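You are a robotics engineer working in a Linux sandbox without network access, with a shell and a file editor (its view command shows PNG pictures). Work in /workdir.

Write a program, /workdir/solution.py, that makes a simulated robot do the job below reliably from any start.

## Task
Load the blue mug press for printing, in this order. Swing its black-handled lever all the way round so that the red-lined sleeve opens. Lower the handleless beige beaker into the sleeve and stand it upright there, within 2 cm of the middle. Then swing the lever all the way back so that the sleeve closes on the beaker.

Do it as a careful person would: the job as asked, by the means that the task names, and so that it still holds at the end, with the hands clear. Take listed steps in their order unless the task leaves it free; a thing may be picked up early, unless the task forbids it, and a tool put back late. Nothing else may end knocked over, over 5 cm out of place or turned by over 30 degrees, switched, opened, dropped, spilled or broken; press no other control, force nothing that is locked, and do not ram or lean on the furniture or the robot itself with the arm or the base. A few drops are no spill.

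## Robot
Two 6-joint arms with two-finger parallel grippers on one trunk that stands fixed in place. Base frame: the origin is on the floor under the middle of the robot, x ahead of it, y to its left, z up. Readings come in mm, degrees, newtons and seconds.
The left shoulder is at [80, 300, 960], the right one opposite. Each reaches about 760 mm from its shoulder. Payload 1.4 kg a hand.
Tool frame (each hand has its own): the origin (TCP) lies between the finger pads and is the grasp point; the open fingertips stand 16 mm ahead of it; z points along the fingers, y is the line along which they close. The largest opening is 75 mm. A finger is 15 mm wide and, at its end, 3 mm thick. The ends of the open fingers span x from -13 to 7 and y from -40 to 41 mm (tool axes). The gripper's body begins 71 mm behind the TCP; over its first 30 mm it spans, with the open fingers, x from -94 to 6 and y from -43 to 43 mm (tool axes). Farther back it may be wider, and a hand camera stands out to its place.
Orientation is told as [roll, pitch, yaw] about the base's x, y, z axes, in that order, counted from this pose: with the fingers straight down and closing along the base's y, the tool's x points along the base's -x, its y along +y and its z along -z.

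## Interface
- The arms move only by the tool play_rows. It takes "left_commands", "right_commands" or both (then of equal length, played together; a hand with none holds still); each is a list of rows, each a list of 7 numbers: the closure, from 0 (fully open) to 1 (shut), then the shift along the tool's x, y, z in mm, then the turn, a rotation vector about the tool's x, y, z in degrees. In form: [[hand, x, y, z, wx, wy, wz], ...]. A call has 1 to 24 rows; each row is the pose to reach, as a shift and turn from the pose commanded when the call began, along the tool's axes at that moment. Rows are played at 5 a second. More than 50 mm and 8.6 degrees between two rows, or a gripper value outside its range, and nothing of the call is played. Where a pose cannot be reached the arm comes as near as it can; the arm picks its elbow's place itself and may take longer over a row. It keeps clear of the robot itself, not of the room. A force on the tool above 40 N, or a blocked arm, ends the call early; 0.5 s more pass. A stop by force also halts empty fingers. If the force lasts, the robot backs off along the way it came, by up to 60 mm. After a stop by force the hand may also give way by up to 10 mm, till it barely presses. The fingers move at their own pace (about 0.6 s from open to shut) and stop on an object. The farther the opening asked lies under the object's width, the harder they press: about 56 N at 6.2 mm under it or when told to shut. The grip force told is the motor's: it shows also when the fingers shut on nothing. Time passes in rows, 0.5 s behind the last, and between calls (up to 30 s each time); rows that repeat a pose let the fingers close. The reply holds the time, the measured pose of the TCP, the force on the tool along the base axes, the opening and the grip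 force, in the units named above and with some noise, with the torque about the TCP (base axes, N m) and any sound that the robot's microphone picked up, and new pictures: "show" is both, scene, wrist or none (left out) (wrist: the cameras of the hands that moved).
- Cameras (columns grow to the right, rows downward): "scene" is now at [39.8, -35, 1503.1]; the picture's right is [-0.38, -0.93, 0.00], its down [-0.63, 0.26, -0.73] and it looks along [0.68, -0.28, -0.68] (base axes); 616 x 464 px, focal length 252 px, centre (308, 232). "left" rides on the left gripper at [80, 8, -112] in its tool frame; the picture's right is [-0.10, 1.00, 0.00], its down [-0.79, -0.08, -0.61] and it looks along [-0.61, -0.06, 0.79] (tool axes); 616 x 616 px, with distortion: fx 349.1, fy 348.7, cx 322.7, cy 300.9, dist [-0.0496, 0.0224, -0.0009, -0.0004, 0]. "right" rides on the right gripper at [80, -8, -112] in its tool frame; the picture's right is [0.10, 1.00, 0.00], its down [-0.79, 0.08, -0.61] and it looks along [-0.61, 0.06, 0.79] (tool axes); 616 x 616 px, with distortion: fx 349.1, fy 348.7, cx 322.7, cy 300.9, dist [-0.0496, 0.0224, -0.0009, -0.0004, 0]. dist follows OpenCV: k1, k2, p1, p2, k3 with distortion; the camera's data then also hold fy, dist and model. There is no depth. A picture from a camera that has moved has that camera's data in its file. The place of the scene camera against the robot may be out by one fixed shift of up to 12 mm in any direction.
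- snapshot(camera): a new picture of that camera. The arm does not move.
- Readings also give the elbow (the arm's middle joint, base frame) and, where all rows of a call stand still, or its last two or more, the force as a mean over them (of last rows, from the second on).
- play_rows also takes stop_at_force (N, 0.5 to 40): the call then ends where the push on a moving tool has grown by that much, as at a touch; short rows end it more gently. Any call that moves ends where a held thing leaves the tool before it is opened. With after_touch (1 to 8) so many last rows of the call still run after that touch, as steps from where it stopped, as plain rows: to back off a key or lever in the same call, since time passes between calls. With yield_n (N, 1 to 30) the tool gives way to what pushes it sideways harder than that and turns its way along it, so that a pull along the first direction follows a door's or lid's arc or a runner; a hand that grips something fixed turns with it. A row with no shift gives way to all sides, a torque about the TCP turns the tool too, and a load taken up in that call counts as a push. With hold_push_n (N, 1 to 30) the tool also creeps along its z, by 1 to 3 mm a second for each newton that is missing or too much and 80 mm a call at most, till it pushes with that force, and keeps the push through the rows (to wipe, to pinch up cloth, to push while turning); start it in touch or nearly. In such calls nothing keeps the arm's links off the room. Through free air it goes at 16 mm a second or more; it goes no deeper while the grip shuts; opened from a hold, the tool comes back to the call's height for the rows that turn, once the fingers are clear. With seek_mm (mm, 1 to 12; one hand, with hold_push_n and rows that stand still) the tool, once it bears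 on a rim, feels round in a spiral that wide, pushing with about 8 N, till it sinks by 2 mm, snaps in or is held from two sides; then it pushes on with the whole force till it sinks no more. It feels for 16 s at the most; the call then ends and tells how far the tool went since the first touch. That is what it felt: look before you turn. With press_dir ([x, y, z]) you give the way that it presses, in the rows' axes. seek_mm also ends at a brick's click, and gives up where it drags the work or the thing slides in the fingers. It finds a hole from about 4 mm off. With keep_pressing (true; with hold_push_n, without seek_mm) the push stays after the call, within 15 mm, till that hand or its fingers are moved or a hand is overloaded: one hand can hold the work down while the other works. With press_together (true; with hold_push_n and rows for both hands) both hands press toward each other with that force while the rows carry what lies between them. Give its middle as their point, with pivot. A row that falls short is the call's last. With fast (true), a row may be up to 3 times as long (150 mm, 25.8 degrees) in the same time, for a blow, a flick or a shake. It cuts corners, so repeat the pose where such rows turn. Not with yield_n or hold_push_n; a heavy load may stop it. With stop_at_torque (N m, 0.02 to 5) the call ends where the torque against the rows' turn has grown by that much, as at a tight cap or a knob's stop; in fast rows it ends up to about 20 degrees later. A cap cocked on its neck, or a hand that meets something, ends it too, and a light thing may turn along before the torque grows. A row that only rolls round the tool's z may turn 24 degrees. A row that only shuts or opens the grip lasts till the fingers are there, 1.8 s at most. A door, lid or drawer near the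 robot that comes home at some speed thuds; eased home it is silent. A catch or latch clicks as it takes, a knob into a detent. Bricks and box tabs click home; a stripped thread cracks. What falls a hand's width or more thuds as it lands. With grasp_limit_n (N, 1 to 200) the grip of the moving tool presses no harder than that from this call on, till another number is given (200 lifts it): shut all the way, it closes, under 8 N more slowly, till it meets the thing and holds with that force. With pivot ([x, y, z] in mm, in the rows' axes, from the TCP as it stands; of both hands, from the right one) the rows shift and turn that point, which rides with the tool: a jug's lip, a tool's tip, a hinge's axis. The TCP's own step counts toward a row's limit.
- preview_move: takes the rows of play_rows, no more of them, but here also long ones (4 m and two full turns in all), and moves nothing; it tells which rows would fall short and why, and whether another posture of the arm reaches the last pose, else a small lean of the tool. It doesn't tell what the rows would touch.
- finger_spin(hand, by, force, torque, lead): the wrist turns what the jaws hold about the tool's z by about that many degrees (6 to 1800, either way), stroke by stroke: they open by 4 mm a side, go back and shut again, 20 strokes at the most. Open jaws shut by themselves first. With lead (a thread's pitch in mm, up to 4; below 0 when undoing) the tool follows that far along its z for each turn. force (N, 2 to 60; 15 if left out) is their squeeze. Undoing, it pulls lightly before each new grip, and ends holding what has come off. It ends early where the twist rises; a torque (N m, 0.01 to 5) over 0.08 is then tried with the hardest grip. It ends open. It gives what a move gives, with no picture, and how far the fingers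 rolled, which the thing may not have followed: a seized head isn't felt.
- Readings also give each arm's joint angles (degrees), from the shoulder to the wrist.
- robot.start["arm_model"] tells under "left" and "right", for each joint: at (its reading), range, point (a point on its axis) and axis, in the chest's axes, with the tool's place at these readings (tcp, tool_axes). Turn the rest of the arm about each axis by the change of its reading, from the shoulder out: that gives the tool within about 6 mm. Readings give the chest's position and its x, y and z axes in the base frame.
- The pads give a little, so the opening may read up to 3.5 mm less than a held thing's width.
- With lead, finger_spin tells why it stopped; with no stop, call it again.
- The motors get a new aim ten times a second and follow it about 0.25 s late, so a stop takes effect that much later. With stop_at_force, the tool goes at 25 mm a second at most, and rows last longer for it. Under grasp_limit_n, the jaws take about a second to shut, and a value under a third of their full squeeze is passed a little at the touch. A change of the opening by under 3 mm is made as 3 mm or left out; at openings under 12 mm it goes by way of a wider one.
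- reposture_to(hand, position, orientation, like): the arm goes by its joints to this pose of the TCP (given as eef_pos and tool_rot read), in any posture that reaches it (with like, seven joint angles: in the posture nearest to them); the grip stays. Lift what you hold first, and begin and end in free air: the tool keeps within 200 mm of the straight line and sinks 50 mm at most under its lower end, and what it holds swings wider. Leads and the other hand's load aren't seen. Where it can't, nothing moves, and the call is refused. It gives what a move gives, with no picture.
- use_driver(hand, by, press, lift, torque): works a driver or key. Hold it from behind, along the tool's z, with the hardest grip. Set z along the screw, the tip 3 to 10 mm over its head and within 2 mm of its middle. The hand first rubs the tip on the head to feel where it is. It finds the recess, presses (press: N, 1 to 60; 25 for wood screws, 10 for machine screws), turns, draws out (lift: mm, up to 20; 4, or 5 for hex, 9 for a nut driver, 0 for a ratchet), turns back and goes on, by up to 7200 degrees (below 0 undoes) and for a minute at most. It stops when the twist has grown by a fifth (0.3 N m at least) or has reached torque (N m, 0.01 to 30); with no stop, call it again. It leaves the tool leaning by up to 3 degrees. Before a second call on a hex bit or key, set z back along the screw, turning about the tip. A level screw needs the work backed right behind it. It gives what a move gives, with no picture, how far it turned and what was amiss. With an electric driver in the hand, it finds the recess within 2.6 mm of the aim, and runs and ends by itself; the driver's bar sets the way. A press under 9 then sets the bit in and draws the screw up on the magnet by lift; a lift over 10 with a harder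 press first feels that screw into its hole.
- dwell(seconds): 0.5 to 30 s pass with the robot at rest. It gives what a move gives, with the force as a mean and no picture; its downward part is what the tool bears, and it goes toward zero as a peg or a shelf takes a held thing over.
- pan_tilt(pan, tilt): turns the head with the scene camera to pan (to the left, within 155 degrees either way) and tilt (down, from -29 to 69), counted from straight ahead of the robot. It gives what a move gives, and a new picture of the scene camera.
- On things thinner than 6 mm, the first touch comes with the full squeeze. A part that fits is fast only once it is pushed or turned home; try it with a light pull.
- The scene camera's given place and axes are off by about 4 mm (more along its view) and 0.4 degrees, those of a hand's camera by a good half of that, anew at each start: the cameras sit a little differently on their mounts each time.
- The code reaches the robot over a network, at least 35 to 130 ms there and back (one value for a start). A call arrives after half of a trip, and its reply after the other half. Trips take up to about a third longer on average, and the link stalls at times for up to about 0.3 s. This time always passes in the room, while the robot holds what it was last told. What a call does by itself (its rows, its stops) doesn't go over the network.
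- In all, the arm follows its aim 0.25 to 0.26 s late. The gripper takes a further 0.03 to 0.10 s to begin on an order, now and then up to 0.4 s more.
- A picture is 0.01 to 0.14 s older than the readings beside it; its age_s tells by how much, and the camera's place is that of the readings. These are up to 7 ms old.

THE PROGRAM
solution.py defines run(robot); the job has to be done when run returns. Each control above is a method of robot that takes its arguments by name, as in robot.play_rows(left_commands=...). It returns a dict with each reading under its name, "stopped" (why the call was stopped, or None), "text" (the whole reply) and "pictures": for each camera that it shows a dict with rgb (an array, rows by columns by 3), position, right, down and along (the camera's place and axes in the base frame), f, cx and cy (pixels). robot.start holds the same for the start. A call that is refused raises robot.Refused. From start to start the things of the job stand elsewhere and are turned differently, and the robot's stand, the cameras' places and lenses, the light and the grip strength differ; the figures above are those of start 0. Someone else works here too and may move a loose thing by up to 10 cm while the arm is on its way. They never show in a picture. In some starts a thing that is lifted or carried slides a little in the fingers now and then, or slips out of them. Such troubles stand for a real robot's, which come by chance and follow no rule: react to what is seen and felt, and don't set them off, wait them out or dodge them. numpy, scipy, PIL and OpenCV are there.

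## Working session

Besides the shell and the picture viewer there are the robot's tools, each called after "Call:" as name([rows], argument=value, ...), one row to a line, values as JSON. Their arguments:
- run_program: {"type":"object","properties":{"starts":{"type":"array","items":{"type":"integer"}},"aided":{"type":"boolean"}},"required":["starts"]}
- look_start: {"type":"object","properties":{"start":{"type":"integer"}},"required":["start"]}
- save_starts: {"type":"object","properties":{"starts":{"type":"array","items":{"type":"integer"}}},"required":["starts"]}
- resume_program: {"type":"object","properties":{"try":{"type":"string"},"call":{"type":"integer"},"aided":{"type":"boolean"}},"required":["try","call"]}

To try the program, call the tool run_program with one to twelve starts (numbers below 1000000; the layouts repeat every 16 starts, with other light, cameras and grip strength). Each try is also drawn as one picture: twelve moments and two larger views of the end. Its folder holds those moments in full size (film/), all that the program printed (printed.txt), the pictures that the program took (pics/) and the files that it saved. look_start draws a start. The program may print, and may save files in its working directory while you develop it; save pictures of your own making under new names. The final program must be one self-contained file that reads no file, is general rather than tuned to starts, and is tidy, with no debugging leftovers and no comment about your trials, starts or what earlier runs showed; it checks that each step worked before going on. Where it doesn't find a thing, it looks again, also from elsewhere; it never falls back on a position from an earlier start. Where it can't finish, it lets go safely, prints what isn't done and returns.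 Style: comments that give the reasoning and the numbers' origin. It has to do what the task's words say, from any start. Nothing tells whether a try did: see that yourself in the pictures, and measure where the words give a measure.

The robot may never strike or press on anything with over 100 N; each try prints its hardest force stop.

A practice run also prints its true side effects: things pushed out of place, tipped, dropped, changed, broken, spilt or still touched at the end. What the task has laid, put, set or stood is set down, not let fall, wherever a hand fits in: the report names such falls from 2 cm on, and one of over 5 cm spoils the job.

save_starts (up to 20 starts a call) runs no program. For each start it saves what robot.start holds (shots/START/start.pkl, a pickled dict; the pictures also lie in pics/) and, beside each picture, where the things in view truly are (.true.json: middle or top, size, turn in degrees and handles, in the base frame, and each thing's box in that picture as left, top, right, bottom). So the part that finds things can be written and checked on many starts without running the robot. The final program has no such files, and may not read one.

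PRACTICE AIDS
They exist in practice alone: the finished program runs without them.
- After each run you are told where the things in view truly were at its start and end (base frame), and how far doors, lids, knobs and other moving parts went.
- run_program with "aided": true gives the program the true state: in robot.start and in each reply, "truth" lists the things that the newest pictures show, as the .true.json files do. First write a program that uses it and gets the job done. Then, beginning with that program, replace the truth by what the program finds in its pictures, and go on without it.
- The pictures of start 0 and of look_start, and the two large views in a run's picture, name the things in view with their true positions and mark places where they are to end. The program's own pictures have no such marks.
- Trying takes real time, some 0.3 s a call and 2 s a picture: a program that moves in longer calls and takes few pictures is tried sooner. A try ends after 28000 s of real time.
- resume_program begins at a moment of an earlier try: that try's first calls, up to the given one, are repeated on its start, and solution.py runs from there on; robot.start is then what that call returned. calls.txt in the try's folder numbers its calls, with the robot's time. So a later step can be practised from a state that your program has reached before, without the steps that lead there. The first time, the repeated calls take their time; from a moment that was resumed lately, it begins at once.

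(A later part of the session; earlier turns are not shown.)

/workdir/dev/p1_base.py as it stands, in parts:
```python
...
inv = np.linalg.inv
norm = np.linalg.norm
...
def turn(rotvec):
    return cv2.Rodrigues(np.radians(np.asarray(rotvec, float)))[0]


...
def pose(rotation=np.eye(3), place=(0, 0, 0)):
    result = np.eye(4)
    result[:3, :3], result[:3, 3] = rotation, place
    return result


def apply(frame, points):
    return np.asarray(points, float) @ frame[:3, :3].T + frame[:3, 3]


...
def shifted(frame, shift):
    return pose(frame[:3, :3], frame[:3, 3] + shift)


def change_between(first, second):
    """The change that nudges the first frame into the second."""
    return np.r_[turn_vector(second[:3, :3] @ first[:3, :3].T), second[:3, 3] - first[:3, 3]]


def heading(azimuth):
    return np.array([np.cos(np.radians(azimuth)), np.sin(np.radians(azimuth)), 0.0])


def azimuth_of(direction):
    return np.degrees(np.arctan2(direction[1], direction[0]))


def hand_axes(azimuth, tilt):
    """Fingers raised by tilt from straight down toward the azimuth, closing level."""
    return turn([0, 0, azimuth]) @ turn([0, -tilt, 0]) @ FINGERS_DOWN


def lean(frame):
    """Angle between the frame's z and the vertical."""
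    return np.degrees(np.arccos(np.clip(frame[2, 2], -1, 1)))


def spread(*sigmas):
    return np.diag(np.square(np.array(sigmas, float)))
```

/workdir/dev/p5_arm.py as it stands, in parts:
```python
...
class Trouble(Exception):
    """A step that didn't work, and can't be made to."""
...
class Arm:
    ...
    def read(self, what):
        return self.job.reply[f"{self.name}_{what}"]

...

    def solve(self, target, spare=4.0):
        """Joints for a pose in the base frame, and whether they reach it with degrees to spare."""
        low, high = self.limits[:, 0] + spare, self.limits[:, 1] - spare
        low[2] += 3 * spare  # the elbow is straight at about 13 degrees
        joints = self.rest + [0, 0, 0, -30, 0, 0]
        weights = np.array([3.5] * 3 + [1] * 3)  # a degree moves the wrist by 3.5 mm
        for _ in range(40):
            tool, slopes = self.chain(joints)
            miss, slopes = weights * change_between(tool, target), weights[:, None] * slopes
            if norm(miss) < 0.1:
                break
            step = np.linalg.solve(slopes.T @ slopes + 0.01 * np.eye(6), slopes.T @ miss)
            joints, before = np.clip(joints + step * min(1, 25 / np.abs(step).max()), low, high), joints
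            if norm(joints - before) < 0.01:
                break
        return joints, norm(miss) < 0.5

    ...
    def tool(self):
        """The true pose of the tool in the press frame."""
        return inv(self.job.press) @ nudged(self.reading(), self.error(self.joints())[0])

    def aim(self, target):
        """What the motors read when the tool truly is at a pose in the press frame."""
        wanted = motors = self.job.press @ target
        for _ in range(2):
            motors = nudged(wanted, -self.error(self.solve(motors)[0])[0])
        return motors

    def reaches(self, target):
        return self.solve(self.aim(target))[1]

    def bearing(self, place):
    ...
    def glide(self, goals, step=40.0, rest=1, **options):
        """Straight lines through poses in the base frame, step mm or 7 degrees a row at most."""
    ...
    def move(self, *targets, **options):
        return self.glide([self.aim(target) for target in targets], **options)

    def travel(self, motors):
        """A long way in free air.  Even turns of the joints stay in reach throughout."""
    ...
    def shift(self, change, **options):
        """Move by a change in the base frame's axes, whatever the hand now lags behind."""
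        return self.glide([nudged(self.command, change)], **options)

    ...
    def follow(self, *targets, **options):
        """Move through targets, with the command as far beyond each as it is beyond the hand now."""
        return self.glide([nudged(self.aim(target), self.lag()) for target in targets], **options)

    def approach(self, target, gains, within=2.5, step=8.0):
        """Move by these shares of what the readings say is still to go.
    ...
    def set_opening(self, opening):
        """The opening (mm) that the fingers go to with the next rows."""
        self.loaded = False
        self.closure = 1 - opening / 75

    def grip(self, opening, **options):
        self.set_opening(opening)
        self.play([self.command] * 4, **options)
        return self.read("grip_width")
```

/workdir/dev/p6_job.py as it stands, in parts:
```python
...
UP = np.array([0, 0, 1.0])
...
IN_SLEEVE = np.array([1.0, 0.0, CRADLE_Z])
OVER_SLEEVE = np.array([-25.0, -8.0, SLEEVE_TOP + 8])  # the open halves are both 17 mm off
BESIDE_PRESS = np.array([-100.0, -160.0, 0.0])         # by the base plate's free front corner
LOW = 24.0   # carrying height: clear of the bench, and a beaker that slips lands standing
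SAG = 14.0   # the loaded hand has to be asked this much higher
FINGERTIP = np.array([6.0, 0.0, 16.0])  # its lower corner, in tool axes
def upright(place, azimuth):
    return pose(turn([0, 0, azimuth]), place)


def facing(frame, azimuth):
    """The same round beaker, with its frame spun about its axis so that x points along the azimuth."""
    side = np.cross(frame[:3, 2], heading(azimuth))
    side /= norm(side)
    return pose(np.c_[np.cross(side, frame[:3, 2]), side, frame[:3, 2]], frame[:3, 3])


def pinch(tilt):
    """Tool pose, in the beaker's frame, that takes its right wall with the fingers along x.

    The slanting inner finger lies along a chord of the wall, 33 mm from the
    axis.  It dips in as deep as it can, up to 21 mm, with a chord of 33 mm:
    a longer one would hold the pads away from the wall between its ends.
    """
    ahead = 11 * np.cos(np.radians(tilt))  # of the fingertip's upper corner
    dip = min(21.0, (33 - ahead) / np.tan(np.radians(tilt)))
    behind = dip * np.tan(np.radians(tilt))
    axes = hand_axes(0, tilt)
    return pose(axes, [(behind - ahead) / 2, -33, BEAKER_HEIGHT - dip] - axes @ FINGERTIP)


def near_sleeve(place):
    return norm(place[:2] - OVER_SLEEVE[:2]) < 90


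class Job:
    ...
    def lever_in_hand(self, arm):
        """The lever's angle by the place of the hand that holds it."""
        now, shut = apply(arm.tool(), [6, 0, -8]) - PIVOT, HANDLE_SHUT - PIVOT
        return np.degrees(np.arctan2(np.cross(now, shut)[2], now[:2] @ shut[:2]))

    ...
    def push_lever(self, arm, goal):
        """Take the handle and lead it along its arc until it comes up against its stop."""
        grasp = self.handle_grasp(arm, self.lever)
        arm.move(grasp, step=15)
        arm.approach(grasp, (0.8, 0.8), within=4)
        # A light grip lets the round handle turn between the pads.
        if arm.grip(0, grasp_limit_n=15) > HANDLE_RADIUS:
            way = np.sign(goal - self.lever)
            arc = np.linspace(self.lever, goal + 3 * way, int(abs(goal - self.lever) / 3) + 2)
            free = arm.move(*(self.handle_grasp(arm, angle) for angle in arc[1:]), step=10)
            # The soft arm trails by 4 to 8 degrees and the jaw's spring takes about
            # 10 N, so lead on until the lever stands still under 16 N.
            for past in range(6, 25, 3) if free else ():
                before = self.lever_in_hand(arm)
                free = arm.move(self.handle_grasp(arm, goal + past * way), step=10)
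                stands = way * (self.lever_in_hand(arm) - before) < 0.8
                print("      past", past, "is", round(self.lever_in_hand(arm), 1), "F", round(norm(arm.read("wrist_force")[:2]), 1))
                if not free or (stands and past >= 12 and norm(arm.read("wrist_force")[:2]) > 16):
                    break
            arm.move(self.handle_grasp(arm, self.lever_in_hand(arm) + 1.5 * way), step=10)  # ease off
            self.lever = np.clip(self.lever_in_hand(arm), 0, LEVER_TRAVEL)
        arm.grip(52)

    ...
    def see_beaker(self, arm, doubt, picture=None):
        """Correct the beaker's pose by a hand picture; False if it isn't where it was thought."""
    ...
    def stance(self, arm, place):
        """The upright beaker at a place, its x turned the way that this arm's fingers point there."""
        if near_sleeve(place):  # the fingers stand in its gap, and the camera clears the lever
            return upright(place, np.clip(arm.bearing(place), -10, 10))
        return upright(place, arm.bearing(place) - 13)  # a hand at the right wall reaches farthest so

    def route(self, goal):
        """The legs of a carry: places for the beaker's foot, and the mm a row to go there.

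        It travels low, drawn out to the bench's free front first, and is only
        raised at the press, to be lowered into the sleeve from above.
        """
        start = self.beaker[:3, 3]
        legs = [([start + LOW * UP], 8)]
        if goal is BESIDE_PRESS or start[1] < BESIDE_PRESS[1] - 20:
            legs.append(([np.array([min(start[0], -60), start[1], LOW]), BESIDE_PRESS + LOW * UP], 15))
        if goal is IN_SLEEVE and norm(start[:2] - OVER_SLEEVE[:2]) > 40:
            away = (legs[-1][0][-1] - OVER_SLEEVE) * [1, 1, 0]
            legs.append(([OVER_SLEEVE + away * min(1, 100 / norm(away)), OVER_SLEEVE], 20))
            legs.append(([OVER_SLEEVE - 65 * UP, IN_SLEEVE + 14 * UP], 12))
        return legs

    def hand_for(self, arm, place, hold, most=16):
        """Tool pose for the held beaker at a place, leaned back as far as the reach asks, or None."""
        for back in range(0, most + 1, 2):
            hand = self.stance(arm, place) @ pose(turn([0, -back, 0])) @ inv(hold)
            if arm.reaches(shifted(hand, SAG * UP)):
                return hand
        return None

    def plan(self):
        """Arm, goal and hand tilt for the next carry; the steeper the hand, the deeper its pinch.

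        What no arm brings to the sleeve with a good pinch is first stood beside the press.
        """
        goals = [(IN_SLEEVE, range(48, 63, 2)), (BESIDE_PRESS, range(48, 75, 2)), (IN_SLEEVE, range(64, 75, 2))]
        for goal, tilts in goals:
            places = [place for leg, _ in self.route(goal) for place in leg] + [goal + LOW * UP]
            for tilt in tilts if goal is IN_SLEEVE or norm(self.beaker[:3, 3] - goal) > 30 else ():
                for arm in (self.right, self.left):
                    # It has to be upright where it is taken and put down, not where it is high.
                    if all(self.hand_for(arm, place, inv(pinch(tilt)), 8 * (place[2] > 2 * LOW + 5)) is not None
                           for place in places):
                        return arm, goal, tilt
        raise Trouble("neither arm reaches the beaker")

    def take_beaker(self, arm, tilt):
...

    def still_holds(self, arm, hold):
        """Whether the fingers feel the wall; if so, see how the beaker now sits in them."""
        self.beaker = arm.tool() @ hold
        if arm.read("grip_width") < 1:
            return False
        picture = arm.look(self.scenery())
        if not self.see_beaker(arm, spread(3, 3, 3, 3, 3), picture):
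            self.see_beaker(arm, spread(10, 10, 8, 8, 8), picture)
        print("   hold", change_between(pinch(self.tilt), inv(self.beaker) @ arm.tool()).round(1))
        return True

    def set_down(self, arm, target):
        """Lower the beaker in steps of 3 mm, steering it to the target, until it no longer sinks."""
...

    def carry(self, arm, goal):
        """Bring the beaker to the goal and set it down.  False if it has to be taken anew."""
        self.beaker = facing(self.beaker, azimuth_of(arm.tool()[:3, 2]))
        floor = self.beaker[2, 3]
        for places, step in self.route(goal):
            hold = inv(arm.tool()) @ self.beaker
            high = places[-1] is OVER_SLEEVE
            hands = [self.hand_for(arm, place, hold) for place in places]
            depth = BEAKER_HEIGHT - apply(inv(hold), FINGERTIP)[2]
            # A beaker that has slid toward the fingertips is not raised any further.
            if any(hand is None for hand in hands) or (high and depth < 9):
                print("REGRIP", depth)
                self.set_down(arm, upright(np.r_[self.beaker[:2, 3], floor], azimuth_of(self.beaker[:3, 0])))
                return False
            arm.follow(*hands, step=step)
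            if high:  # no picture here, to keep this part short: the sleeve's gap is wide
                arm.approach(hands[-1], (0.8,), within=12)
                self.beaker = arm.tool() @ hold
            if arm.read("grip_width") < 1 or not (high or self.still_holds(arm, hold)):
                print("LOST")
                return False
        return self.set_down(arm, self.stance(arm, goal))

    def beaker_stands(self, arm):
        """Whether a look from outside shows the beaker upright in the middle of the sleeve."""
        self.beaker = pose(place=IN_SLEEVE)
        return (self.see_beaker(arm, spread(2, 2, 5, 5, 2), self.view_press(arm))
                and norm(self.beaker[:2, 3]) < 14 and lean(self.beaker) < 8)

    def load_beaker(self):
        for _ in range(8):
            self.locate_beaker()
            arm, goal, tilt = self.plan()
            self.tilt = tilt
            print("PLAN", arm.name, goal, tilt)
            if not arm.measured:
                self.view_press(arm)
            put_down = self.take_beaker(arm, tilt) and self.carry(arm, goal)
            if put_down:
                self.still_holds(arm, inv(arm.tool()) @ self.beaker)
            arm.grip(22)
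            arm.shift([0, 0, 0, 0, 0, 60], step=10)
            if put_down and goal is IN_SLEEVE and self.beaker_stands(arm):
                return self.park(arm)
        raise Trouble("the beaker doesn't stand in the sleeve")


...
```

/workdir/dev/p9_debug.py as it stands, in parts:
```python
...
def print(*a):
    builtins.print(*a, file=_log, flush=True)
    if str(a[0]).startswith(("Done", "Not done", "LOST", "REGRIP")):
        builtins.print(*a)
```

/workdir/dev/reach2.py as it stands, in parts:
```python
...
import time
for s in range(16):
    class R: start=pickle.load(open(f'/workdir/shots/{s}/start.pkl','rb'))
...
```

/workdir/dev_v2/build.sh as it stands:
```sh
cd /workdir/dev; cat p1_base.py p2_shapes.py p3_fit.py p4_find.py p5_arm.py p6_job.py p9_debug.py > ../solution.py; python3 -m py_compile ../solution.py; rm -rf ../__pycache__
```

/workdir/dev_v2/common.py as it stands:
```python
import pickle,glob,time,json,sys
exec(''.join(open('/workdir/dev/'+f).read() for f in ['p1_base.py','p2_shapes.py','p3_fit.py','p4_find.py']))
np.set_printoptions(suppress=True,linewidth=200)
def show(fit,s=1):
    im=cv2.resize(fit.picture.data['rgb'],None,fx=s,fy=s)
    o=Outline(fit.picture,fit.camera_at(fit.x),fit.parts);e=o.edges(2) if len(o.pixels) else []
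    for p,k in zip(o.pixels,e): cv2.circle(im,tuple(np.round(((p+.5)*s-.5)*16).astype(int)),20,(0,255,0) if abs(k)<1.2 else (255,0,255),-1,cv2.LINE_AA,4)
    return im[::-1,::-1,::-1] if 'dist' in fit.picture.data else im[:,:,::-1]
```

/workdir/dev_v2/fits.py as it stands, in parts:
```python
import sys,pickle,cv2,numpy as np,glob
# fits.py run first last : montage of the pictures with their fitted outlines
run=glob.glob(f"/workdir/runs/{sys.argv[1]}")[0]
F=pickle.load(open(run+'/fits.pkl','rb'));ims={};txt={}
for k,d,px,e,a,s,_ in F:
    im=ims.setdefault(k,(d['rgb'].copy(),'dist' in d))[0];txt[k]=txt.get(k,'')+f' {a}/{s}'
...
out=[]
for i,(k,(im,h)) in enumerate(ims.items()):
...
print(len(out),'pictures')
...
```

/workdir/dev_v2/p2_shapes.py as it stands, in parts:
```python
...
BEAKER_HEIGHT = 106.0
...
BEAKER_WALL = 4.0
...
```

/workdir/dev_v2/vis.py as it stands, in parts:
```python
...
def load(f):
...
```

```bash
cd /workdir; awk '/t 98.8/{f++} f>=1' runs/017_start58/log.txt | grep -v "clamp\|not pink" | cut -c1-300 | head -24;  echo; awk '/t 86.9/{f++} f>=1' runs/017_start18/log.txt | grep -v "clamp\|not pink" | cut -c1-300 | head -16; python3 - <<'E'
import pickle
F=pickle.load(open('runs/017_start75/fits.pkl','rb'))
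ids=[]
for i,f in enumerate(F):
    if f[0] not in ids: ids.append(f[0])
    if i in (45,46,47,48): print(i,len(ids)-1)
E
```

```text
   right t 98.8 n 15 at [-41.6 -45.  217. ] lag [ -1.5   2.6   0.4  -4.8  -5.6 -12.8] q [ 30.3  38.5  41.4  51.7 107.   15.9] dq [-0.4  0.1  1.   1.8 -0.7 -0.5] F [0.7, -0.3, -0.2] [-0.17, 0.08, 0.04] w 2.9 55.9  
   right t 102.0 n 12 at [-12.  -30.8 142.3] lag [ -1.5   2.6   0.2  -7.7  -2.8 -10.7] q [ 29.5  51.2  33.2  52.6 105.3  17.8] dq [ 0.1  0.5 -0.1  2.5 -0.  -0.1] F [-3.9, -2.7, -3.1] [-0.09, 0.05, -0.02] w 2.9 56.7  
   look right 66/66 err [ 0.5 -4.2  2.8 -1.8 18.3 18.3] new [-0.1  0.   0.  -3.7  3.1 -4.4] sd [0.6 0.6 0.5 2.8 2.8 3.1] 
   beaker 101 147 foot [-5.3  5.7 35.6] lean 6.3 x [-0.  -0.2 -4.5  2.7 -4.8]
      TRUE bisque beaker [589.0, 6.0, 967.0] 5 None
   hold [ 1.2 10.8 -0.4 -5.1  1.8  2.6]
   right t 103.5 n 2 at [-13.2 -30.8 117.9] lag [ -2.7   4.6   0.2 -10.1  -3.8 -27.3] q [ 29.1  57.2  24.7  58.4 105.1  17.4] dq [ 0.2  1.9  0.2  3.3  0.1 -0.1] F [7.7, 4.3, 1.0] [-0.08, 0.16, -0.03] w 2.9 56.6  
   right t 104.5 n 2 at [ -7.  -27.  132.9] lag [ -0.9   1.4   0.2  -3.    0.1 -10. ] q [ 29.1  54.4  28.4  53.7 105.1  17.5] dq [ 0.2  0.5  0.7  0.5  0.1 -0.1] F [-5.2, -1.5, -2.8] [-0.04, -0.03, -0.05] w 2.9 55.8  
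   right t 105.6 n 2 at [ -8.6 -34.  109.3] lag [ -2.4   4.3   0.2  -9.7  -4.5 -29.8] q [ 28.6  59.9  21.   60.  104.7  17. ] dq [ 0.1 -1.5  7.6 -1.  -0.  -0.1] F [8.1, 5.6, -0.3] [-0.17, 0.18, -0.02] w 2.9 56.4  
   right t 106.6 n 2 at [ -1.3 -29.4 134.4] lag [-0.1 -0.   0.2 -1.4  0.3 -2.8] q [ 28.6  56.8  23.7  55.6 104.7  17. ] dq [ 0.1 -4.8 10.2 -5.4 -0.  -0.1] F [-0.6, 0.3, 0.9] [0.01, 0.0, 0.0] w 2.9 56.0  
   heights [35.6 14.1 30.5  5.3 32.1]
   look right 71/80 err [ 0.6 -4.1  2.6 -4.9 15.3 16. ] new [ 0.1  0.2 -0.2 -3.2 -2.3 -2.8] sd [0.4 0.5 0.4 1.7 1.6 1.8] 
   beaker 105 146 foot [ 7.2  3.2 29.7] lean 7.1 x [ 0.2  0.1 -3.7 -2.6 -3.1]
      TRUE bisque beaker [598.0, 2.0, 960.0] 6 None
   hold [ 1.  11.  -0.5 -5.   1.8  2.8]
   right t 108.8 n 4 at [ -3.8 -31.2 135.1] lag [-0.2  0.2  0.2 -1.4 -0.1 -1.5] q [ 28.6  59.3  18.4  58.6 104.7  17. ] dq [ 0.  -3.1  6.5 -3.2 -0.1 -0.2] F [3.6, 1.5, 0.9] [-0.05, 0.12, 0.0] w 22.1 0.6  
   right t 109.7 n 10 at [ -3.  -31.2 154.5] lag [  0.9  -1.9   0.2  -0.2   0.2 -42.7] q [ 28.5  58.7  16.2  59.  104.7  16.9] dq [  0.    9.  -10.3  -0.1   0.   -0. ] F [-2.8, -1.8, 0.7] [0.06, -0.1, -0.04] w 22.1 0.0  [('right hand out of reach, approached as far as the arm can', 'row 1 (row 1: th
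   right t 112.9 n 13 at [-132.9  -48.2  212.2] lag [ -0.8   1.8  -0.8   2.4  -2.2 -11.6] q [30.7 35.1 37.3 75.5 90.3  2.8] dq [-0.4  1.5 -0.3  0.7  0.   0.4] F [-7.3, -4.5, -6.9] [0.07, -0.1, -0.03] w 22.1 0.0  
   look right 21/113 err [ 1.  -4.7  2.8  3.5 16.3 19.2] new [-0.6  0.1 -0.4 -0.7 -3.2 -0.1] sd [0.3 0.3 0.3 1.3 1.5 1.4] 
   look right 100/112 err [ 0.8 -3.3  2.8  1.  18.   8.1] new [ 0.8 -3.3  2.8  1.  18.   8.1] sd [ 2.5  2.3  3.7 13.3 14.3 14.8] AFRESH
   beaker 141 154 foot [ 3.  -4.7 27.6] lean 2.6 x [ 1.1 -2.3 -2.1 -7.1  3.4]
      TRUE bisque beaker [603.0, -4.0, 958.0] 0 None
   right t 117.9 n 19 at [-278.2 -371.4  219.3] lag [-0.8  2.1 -0.3  1.3  1.6 -0.2] q [-14.9 -15.6  93.2  69.3  88.4  -4.6] dq [ 1.6  1.8 -1.9  1.9  2.2  0.8] F [2.3, 1.0, 2.1] [0.04, 0.01, -0.07] w 22.1 0.0  
LEVER left

   right t 86.9 n 15 at [-17.2 -37.8 221.6] lag [ -2.2   2.1   0.3  -2.5  -3.4 -16.2] q [ 36.7  43.4  32.4  44.5 110.9  16.4] dq [-0.1 -0.3  2.4  0.7 -0.1 -0.6] F [-7.2, -6.2, -7.4] [-0.05, -0.06, 0.03] w 3.1 60.2  
   right t 90.1 n 13 at [  5.6 -29.4 145.2] lag [ -1.5   1.9   0.3  -5.9  -1.  -11.6] q [ 35.6  45.   46.7  30.2 109.5  18.1] dq [ 0.3  0.   0.9  1.4  0.1 -0.2] F [-7.4, -5.7, -4.5] [0.03, -0.09, -0.04] w 2.9 60.2  
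   look right 75/76 err [ -3.6   3.1   0.9   9.1   7.1 -14. ] new [ 0.1 -0.   0.3 -0.6  5.3 -1.4] sd [0.7 0.7 0.6 3.3 3.3 3.8] 
   beaker 91 120 foot [-1.9  8.4 37.6] lean 1.0 x [-0.2 -0.6 -1.7  5.  -5.4]
      TRUE bisque beaker [597.0, 59.0, 967.0] 0 None
   hold [2.2 4.6 0.3 2.7 0.1 3. ]
   right t 91.6 n 2 at [  7.6 -27.9 143.6] lag [-1.4  1.5  0.2 -5.6 -0.9 -8.8] q [ 35.1  45.   46.6  30.2 109.1  17.8] dq [ 0.3 -0.2  0.9  1.1  0.2 -0.2] F [1.1, 1.7, 0.3] [-0.02, 0.0, -0.03] w 2.9 59.3  
   right t 92.5 n 2 at [  8.1 -30.4 141. ] lag [-1.2  1.6  0.3 -5.9 -1.4 -8.4] q [ 34.7  45.1  46.7  30.5 108.5  17.8] dq [ 0.2 -0.2  0.9  1.3 -0.  -0.1] F [-8.1, -4.9, -3.8] [0.01, -0.01, -0.06] w 2.9 59.7  
   right t 93.5 n 2 at [  8.3 -30.9 139.5] lag [-1.3  1.5  0.2 -6.4 -1.1 -7. ] q [ 34.8  45.2  46.8  30.5 108.8  17.7] dq [ 0.3 -0.3  0.7  1.6  0.2 -0.1] F [1.2, 0.2, -0.7] [-0.02, 0.02, 0.01] w 2.9 59.5  
   right t 94.5 n 2 at [  8.7 -31.5 134.6] lag [-1.3  1.8  0.3 -6.4 -1.2 -8.9] q [ 34.6  45.3  47.5  30.  108.5  17.7] dq [ 0.2 -0.1  0.6  1.7 -0.  -0.1] F [-6.4, -4.0, -2.6] [-0.03, -0.02, -0.03] w 2.9 60.6  
   right t 95.5 n 2 at [  9.9 -31.2 134.9] lag [-1.2  1.5  0.3 -5.2 -0.9 -5.6] q [ 34.6  45.4  47.5  29.7 108.4  17.6] dq [ 0.2  0.2 -0.3  2.1 -0.  -0.1] F [4.4, 3.4, 2.0] [-0.08, 0.11, -0.04] w 2.9 59.8  
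   right t 96.4 n 2 at [ 12.2 -29.5 134.5] lag [-0.8  0.9  0.3 -3.   0.7 -2.8] q [ 34.6  45.5  48.   28.3 108.4  17.6] dq [ 0.2  0.5 -1.   1.7  0.  -0.2] F [6.3, 5.9, 4.6] [-0.13, 0.31, -0.01] w 2.9 59.9  
   right t 97.4 n 2 at [ 11.7 -29.8 134.3] lag [-0.6  0.7  0.3 -3.5  0.4  0.1] q [ 34.6  44.9  49.2  27.4 108.4  17.6] dq [ 0.2  0.1 -0.8  1.6 -0.1 -0.2] F [5.2, 4.1, 5.4] [-0.18, 0.32, 0.01] w 2.9 59.8  
   heights [37.6 37.4 34.9 33.2 28.3 28.6 28.4 28.3]
   look right 106/112 err [ -3.6   3.2   0.9   8.7   7.2 -13.8] new [-0.1  0.1 -0.  -0.2  0.3  0.4] sd [0.3 0.6 0.4 2.2 1.2 1.4] 
   beaker 113 129 foot [ 4.9  3.9 27.7] lean 1.5 x [ 0.2 -0.2 -1.1  0.1 -0.9]
45 18
46 19
47 20
48 21
```

```bash
cd /workdir/dev; cat > reach3.py <<'E'
exec(open('/workdir/dev/common.py').read())
exec(open('/workdir/dev/p5_arm.py').read())
exec(open('/workdir/dev/p6_job.py').read())
class R: start=pickle.load(open(f'/workdir/shots/0/start.pkl','rb'))
job=Job(R)
print(job.left.limits)
for p in [(598,-50),(598,0),(598,50),(648,150)]:
    job.press=pose(place=(*p,880))
    for arm in job.arms:
      for az in ((-10,-20,-30) if arm.side>0 else (0,10,16)):
        row=[]
        for tilt in range(48,69,4):
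            q,ok=arm.solve(arm.aim(upright(IN_SLEEVE+(14+SAG)*UP,az)@pinch(tilt)))
            q2,ok2=arm.solve(arm.aim(upright(OVER_SLEEVE+SAG*UP,az)@pinch(tilt)))
            row.append(f"{tilt}:{q[2]:3.0f}/{q2[2]:3.0f}")
        print(p,arm.name[0],f'{az:3d}',' | '.join(row))
E
python3 reach3.py; python3 fits.py 017_start75 18,19,20 3
```

```text
[[-148.  173.]
 [ -88.  118.]
 [   2.  175.]
 [ -88.   88.]
 [   2.  178.]
 [-118.  118.]]
(598, -50) l -10 48: 18/ 18 | 52: 18/ 18 | 56: 18/ 18 | 60: 18/ 18 | 64: 31/ 18 | 68: 46/ 18
(598, -50) l -20 48: 18/ 18 | 52: 18/ 18 | 56: 18/ 18 | 60: 33/ 18 | 64: 47/ 18 | 68: 57/ 32
(598, -50) l -30 48: 18/ 18 | 52: 18/ 18 | 56: 24/ 18 | 60: 44/ 18 | 64: 55/ 25 | 68: 63/ 44
(598, -50) r   0 48: 42/ 18 | 52: 54/ 26 | 56: 63/ 45 | 60: 70/ 56 | 64: 77/ 64 | 68: 83/ 72
(598, -50) r  10 48: 44/ 18 | 52: 56/ 32 | 56: 65/ 48 | 60: 72/ 58 | 64: 79/ 67 | 68: 85/ 74
(598, -50) r  16 48: 44/ 18 | 52: 56/ 32 | 56: 65/ 48 | 60: 72/ 59 | 64: 79/ 67 | 68: 85/ 74
(598, 0) l -10 48: 18/ 18 | 52: 18/ 18 | 56: 31/ 18 | 60: 46/ 18 | 64: 56/ 27 | 68: 64/ 45
(598, 0) l -20 48: 18/ 18 | 52: 26/ 18 | 56: 45/ 18 | 60: 56/ 24 | 64: 64/ 44 | 68: 71/ 55
(598, 0) l -30 48: 18/ 18 | 52: 38/ 18 | 56: 51/ 18 | 60: 61/ 38 | 64: 69/ 51 | 68: 75/ 61
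(598, 0) r   0 48: 18/ 18 | 52: 35/ 18 | 56: 48/ 18 | 60: 58/ 39 | 64: 66/ 52 | 68: 73/ 61
(598, 0) r  10 48: 18/ 18 | 52: 41/ 18 | 56: 53/ 28 | 60: 62/ 46 | 64: 70/ 57 | 68: 76/ 65
(598, 0) r  16 48: 18/ 18 | 52: 42/ 18 | 56: 54/ 31 | 60: 63/ 47 | 64: 70/ 58 | 68: 77/ 66
(598, 50) l -10 48: 18/ 18 | 52: 42/ 18 | 56: 54/ 18 | 60: 63/ 40 | 64: 70/ 52 | 68: 77/ 62
(598, 50) l -20 48: 37/ 18 | 52: 51/ 18 | 56: 61/ 35 | 60: 69/ 50 | 64: 76/ 60 | 68: 82/ 68
(598, 50) l -30 48: 43/ 18 | 52: 55/ 18 | 56: 64/ 42 | 60: 72/ 54 | 64: 79/ 64 | 68: 84/ 71
(598, 50) r   0 48: 18/ 18 | 52: 18/ 18 | 56: 18/ 18 | 60: 38/ 18 | 64: 50/ 26 | 68: 59/ 44
(598, 50) r  10 48: 18/ 18 | 52: 18/ 18 | 56: 31/ 18 | 60: 46/ 18 | 64: 57/ 39 | 68: 65/ 52
(598, 50) r  16 48: 18/ 18 | 52: 18/ 18 | 56: 34/ 18 | 60: 48/ 18 | 64: 58/ 42 | 68: 66/ 54
(648, 150) l -10 48: 18/ 18 | 52: 42/ 18 | 56: 54/ 24 | 60: 63/ 44 | 64: 71/ 56 | 68: 77/ 64
(648, 150) l -20 48: 30/ 18 | 52: 47/ 18 | 56: 58/ 34 | 60: 66/ 49 | 64: 74/ 59 | 68: 80/ 68
(648, 150) l -30 48: 32/ 18 | 52: 48/ 18 | 56: 58/ 36 | 60: 67/ 50 | 64: 74/ 60 | 68: 80/ 68
(648, 150) r   0 48: 18/ 18 | 52: 18/ 18 | 56: 18/ 18 | 60: 18/ 18 | 64: 18/ 18 | 68: 18/ 18
(648, 150) r  10 48: 18/ 18 | 52: 18/ 18 | 56: 18/ 18 | 60: 18/ 18 | 64: 18/ 18 | 68: 18/ 18
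(648, 150) r  16 48: 18/ 18 | 52: 18/ 18 | 56: 18/ 18 | 60: 18/ 18 | 64: 18/ 18 | 68: 18/ 18
24 pictures
```

View /workdir/m1.png

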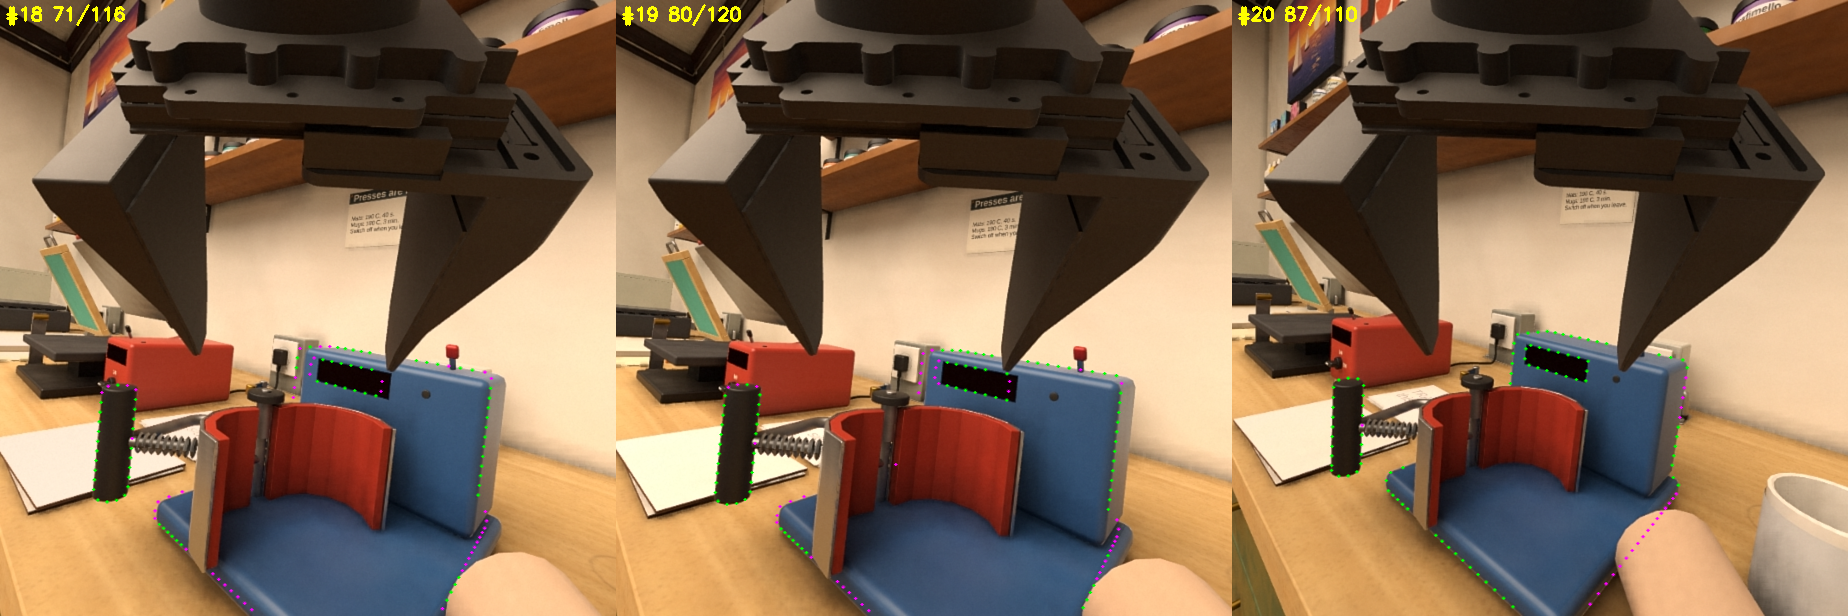

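```bash
cd /workdir/dev; python3 - <<'E'
s=open('p5_arm.py').read()
a=s.index('    def solve('); b=s.index('        joints = self.rest + [0, 0, 0, -30')
s=s[:a]+'''    def solve(self, target, spare=4.0):
        """Joints for a pose in the base frame, and whether they reach it with degrees to spare."""
        low, high = self.limits[:, 0] + spare, self.limits[:, 1] - spare
        low[2] += 3 * spare  # the elbow is straight at about 13 degrees
'''+s[b:]
s=s.replace('''    def reaches(self, target):
        return self.solve(self.aim(target))[1]
''','''    def reaches(self, target, elbow=25):
        """Whether the tool gets there with the elbow at least so bent: a straight arm wavers."""
        joints, reached = self.solve(self.aim(target))
        return reached and joints[2] >= elbow
''')
open('p5_arm.py','w').write(s)

s=open('p6_job.py').read()
a=s.index('def pinch('); b=s.index('def near_sleeve(')
s=s[:a]+'''def pinch(tilt, chord=33.0):
    """Tool pose, in the beaker's frame, that takes its right wall with the fingers along x.

    The slanting inner finger lies along a chord of the wall, 33 mm from the
    axis.  It dips in as far as the chord's length allows, 21 mm at most: a
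    longer chord would hold the pads away from the wall between its ends.
    """
    ahead = 11 * np.cos(np.radians(tilt))  # of the fingertip's upper corner
    dip = min(21.0, (chord - ahead) / np.tan(np.radians(tilt)))
    behind = dip * np.tan(np.radians(tilt))
    axes = hand_axes(0, tilt)
    return pose(axes, [(behind - ahead) / 2, -33, BEAKER_HEIGHT - dip] - axes @ FINGERTIP)


'''+s[b:]
s=s.replace("for past in range(6, 25, 3) if free else ():","for past in range(8, 25, 4) if free else ():")
s=s.replace("stands = way * (self.lever_in_hand(arm) - before) < 0.8","stands = way * (self.lever_in_hand(arm) - before) < 1")

a=s.index('    def route('); b=s.index('    def still_holds(')
s=s[:a]+'''    def route(self, goal):
        """The legs of a carry: places for the beaker's foot, and the mm a row to go there.

        It travels low, drawn out to the bench's free front first.  Only at the
        press is it raised, in one short sweep that lowers it into the sleeve.
        """
        start = self.beaker[:3, 3]
        legs = [([start + (LOW + SAG) * UP], 8)]  # here the arm takes up the load
        if goal is BESIDE_PRESS or start[1] < BESIDE_PRESS[1] - 20:
            legs.append(([np.array([min(start[0], -60), start[1], LOW]), BESIDE_PRESS + LOW * UP], 15))
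        if goal is IN_SLEEVE:
            away = (legs[-1][0][-1] - OVER_SLEEVE) * [1, 1, 0]
            if norm(away) > 40:
                legs.append(([OVER_SLEEVE + away - 45 * UP, OVER_SLEEVE + away * min(1, 100 / norm(away)),
                              OVER_SLEEVE, OVER_SLEEVE + (8, 3, -78)], 28))
            legs.append(([IN_SLEEVE + 14 * UP], 8))
        return legs

    def hand_for(self, arm, place, hold, most=16, elbow=25):
        """Tool pose for the held beaker at a place, leaned back as far as the reach asks, or None."""
        for back in range(0, most + 1, 2):
            hand = self.stance(arm, place) @ pose(turn([0, -back, 0])) @ inv(hold)
            if arm.reaches(shifted(hand, SAG * UP), elbow):
                return hand
        return None

    def plan(self):
        """Arm, goal and hand tilt for the next carry; the steeper the hand, the deeper its pinch.

        What no arm brings to the sleeve with a good pinch is first stood beside the press.
        """
        start = self.beaker[:3, 3]
        for goal, tilts in ((IN_SLEEVE, range(48, 63, 2)), (BESIDE_PRESS, range(48, 75, 2)),
                            (IN_SLEEVE, range(64, 75, 2))):
            # It is taken and put down upright, with a well bent arm; on the way it may lean.
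            needs = [(goal + 14 * UP, 0, 46), (start, 0, 42)]
            needs += [(place, 10, 25) for places, _ in self.route(goal) for place in places]
            for tilt in tilts if goal is IN_SLEEVE or norm(start - goal) > 30 else ():
                for arm in (self.right, self.left):
                    if all(self.hand_for(arm, place, inv(pinch(tilt)), most, elbow) is not None
                           for place, most, elbow in needs):
                        return arm, goal, tilt
        raise Trouble("neither arm reaches the beaker")

    def shut_on_wall(self, arm, azimuth, hold):
        """Bring the open fingers down astride the wall and shut them; their opening then, or 0."""
        def grasp():
            return facing(self.beaker, azimuth) @ hold

        arm.approach(shifted(grasp(), UP), (0.5, 0.6, 0.7, 0.8, 0.8, 0.8))
        if not self.see_beaker(arm, spread(1.5, 1.5, 4, 4, 3)):
            return 0.0
        print("   pinch miss", change_between(arm.tool(), grasp()).round(1))
        if norm(grasp()[:3, 3] - arm.tool()[:3, 3]) > 12:
            return 0.0
        arm.approach(grasp(), (0.8, 0.8))
        return arm.grip(0, grasp_limit_n=200)

    def take_beaker(self, arm, tilt):
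        """Pinch the beaker's wall, looking on the way because it may have been moved."""
        azimuth = azimuth_of(self.stance(arm, self.beaker[:3, 3])[:3, 0])
        shallow = pinch(tilt, chord=21)

        def over(higher, back=0.0, turned=0.0):
            return shifted(facing(self.beaker, azimuth + turned) @ shallow, higher * UP - back * heading(azimuth))

        arm.set_opening(28)
        arm.travel(arm.aim(over(55, 60)))
        if not self.see_beaker(arm, spread(1.5, 1.5, 8, 8, 5)):
            return False
        arm.move(over(26), step=20)
        if not self.see_beaker(arm, spread(1.5, 1.5, 4, 4, 3)):
            return False
        arm.approach(over(26), (0.8, 0.8), within=6)
        # A first, shallow pinch turns the beaker until its wall lies flat between
        # the pads.  Fingers that stay wider apart than the wall is thick are
        # wedged on it and would creep; they lie flat a little farther round.
        width = self.shut_on_wall(arm, azimuth, shallow)
        print("   width", width)
        if width > BEAKER_WALL + 2 and not near_sleeve(self.beaker[:3, 3]) and arm.reaches(over(0, turned=27)):
            azimuth += 27
            arm.grip(28)
            arm.approach(over(0), (1,))
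            width = self.shut_on_wall(arm, azimuth, shallow)
            print("   width", width)
        arm.grip(28)
        if self.see_beaker(arm, spread(1.5, 1.5, 6, 6, 3)):
            arm.loaded = self.shut_on_wall(arm, azimuth, pinch(tilt)) > 1
            print("   width", arm.read("grip_width"))
        return arm.loaded

'''+s[b:]

a=s.index('    def carry('); b=s.index('    def beaker_stands(')
s=s[:a]+'''    def carry(self, arm, goal):
        """Bring the beaker to the goal and set it down.  False if it has to be taken anew."""
        self.beaker = facing(self.beaker, azimuth_of(arm.tool()[:3, 2]))
        floor = self.beaker[2, 3]
        for places, step in self.route(goal):
            hold = inv(arm.tool()) @ self.beaker
            hands = [self.hand_for(arm, place, hold) for place in places]
            depth = BEAKER_HEIGHT - apply(inv(hold), FINGERTIP)[2]
            # A beaker that has slid toward the fingertips is not raised over the sleeve.
            if any(hand is None for hand in hands) or (depth < 9 and any(p is OVER_SLEEVE for p in places)):
                print("REGRIP", depth)
                self.set_down(arm, upright(np.r_[self.beaker[:2, 3], floor], azimuth_of(self.beaker[:3, 0])))
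                return False
            arm.follow(*hands, step=step)
            if not self.still_holds(arm, hold):
                print("LOST")
                return False
        return self.set_down(arm, self.stance(arm, goal))

    def let_go(self, arm):
        """Open the fingers a little, and draw them out of the beaker: up, then up and back."""
        arm.grip(22)
        risen = shifted(arm.command, 28 * UP)
        arm.glide([risen, shifted(risen, 30 * UP - 35 * heading(azimuth_of(risen[:3, 2])))], step=10)

'''+s[b:]
s=s.replace('''            arm.grip(22)
            arm.shift([0, 0, 0, 0, 0, 60], step=10)
''','''            self.let_go(arm)
''')
open('p6_job.py','w').write(s)
E
sh build.sh; sed -i 's/for s in range(16):/for s in (0,1,2,4,5,7,8,11):/' reach2.py; python3 reach2.py 2>&1 | cut -c1-140
```

```text
0 [598.   0.] [ -70. -220.] r54  r54  r54  r54  r54  r54  r54  r54  r54  r54  r54  r54  ['111111111', '111111111'] 0.12
1 [598. -50.] [ -38. -251.] r50  r50  r50  r50  r50  r50  r50  r50  r50  r50  r50  r50  ['011111111', '111111111'] 0.06
2 [598.  50.] [-136. -293.] r60  r60  r60  l54  l54  l54  r60  r60  r60  l54  l54  l54  ['111111111', '111111111'] 0.18
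4 [598.  50.] [ -66. -213.] l58  r60  r60  l54  l54  l54  r60  r60  r60  l54  l54  l54  ['111111111', '111111111'] 0.18
5 [648. 150.] [ -88. -286.] l60  r50* l62  l54  l54  l54  l60  r48* r48* l54  l54  l54  ['111111111', '111110000'] 0.23
7 [648. 150.] [ -76. -291.] l62  r52* r50* l54  l54  l54  l62  r48* r48* l54  l54  l54  ['111111111', '111110000'] 0.26
Traceback (most recent call last):
  File "/workdir/dev/reach2.py", line 8, in <module>
    job=Job(R); job.press=pose(place=np.add(T['mug press']['centre'],(-35,0,-80)))
                                            ~^^^^^^^^^^^^^
KeyError: 'mug press'
```

```bash
cd /workdir; ls; ls dev; wc -l dev/p*.py solution.py; cat dev/build.sh
```

```text
dev
dev_v1
dev_v2
m1.png
m2.png
m_left.png
m_right.png
pics
runs
shots
solution.py
start0
tab.py
arm.py
ba1.pkl
ba1.py
build.sh
camchk.py
common.py
ex1.py
ex2.py
exp1.py
fing.py
fit0.py
fits.py
jo.py
lib.py
mont.py
ov.py
p1_base.py
p2_shapes.py
p3_fit.py
p4_find.py
p5_arm.py
p6_job.py
p9_debug.py
reach.py
reach2.py
reach3.py
rect.py
rect2.py
refit.py
refit2.py
solution_011.py
sumry.py
t1.py
t2.py
vis.py
zoom.py
    69 dev/p1_base.py
    73 dev/p2_shapes.py
   220 dev/p3_fit.py
   120 dev/p4_find.py
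   257 dev/p5_arm.py
   419 dev/p6_job.py
    18 dev/p9_debug.py
  1176 solution.py
  2352 total
cd /workdir/dev; cat p1_base.py p2_shapes.py p3_fit.py p4_find.py p5_arm.py p6_job.py p9_debug.py > ../solution.py; python3 -m py_compile ../solution.py; rm -rf ../__pycache__
```

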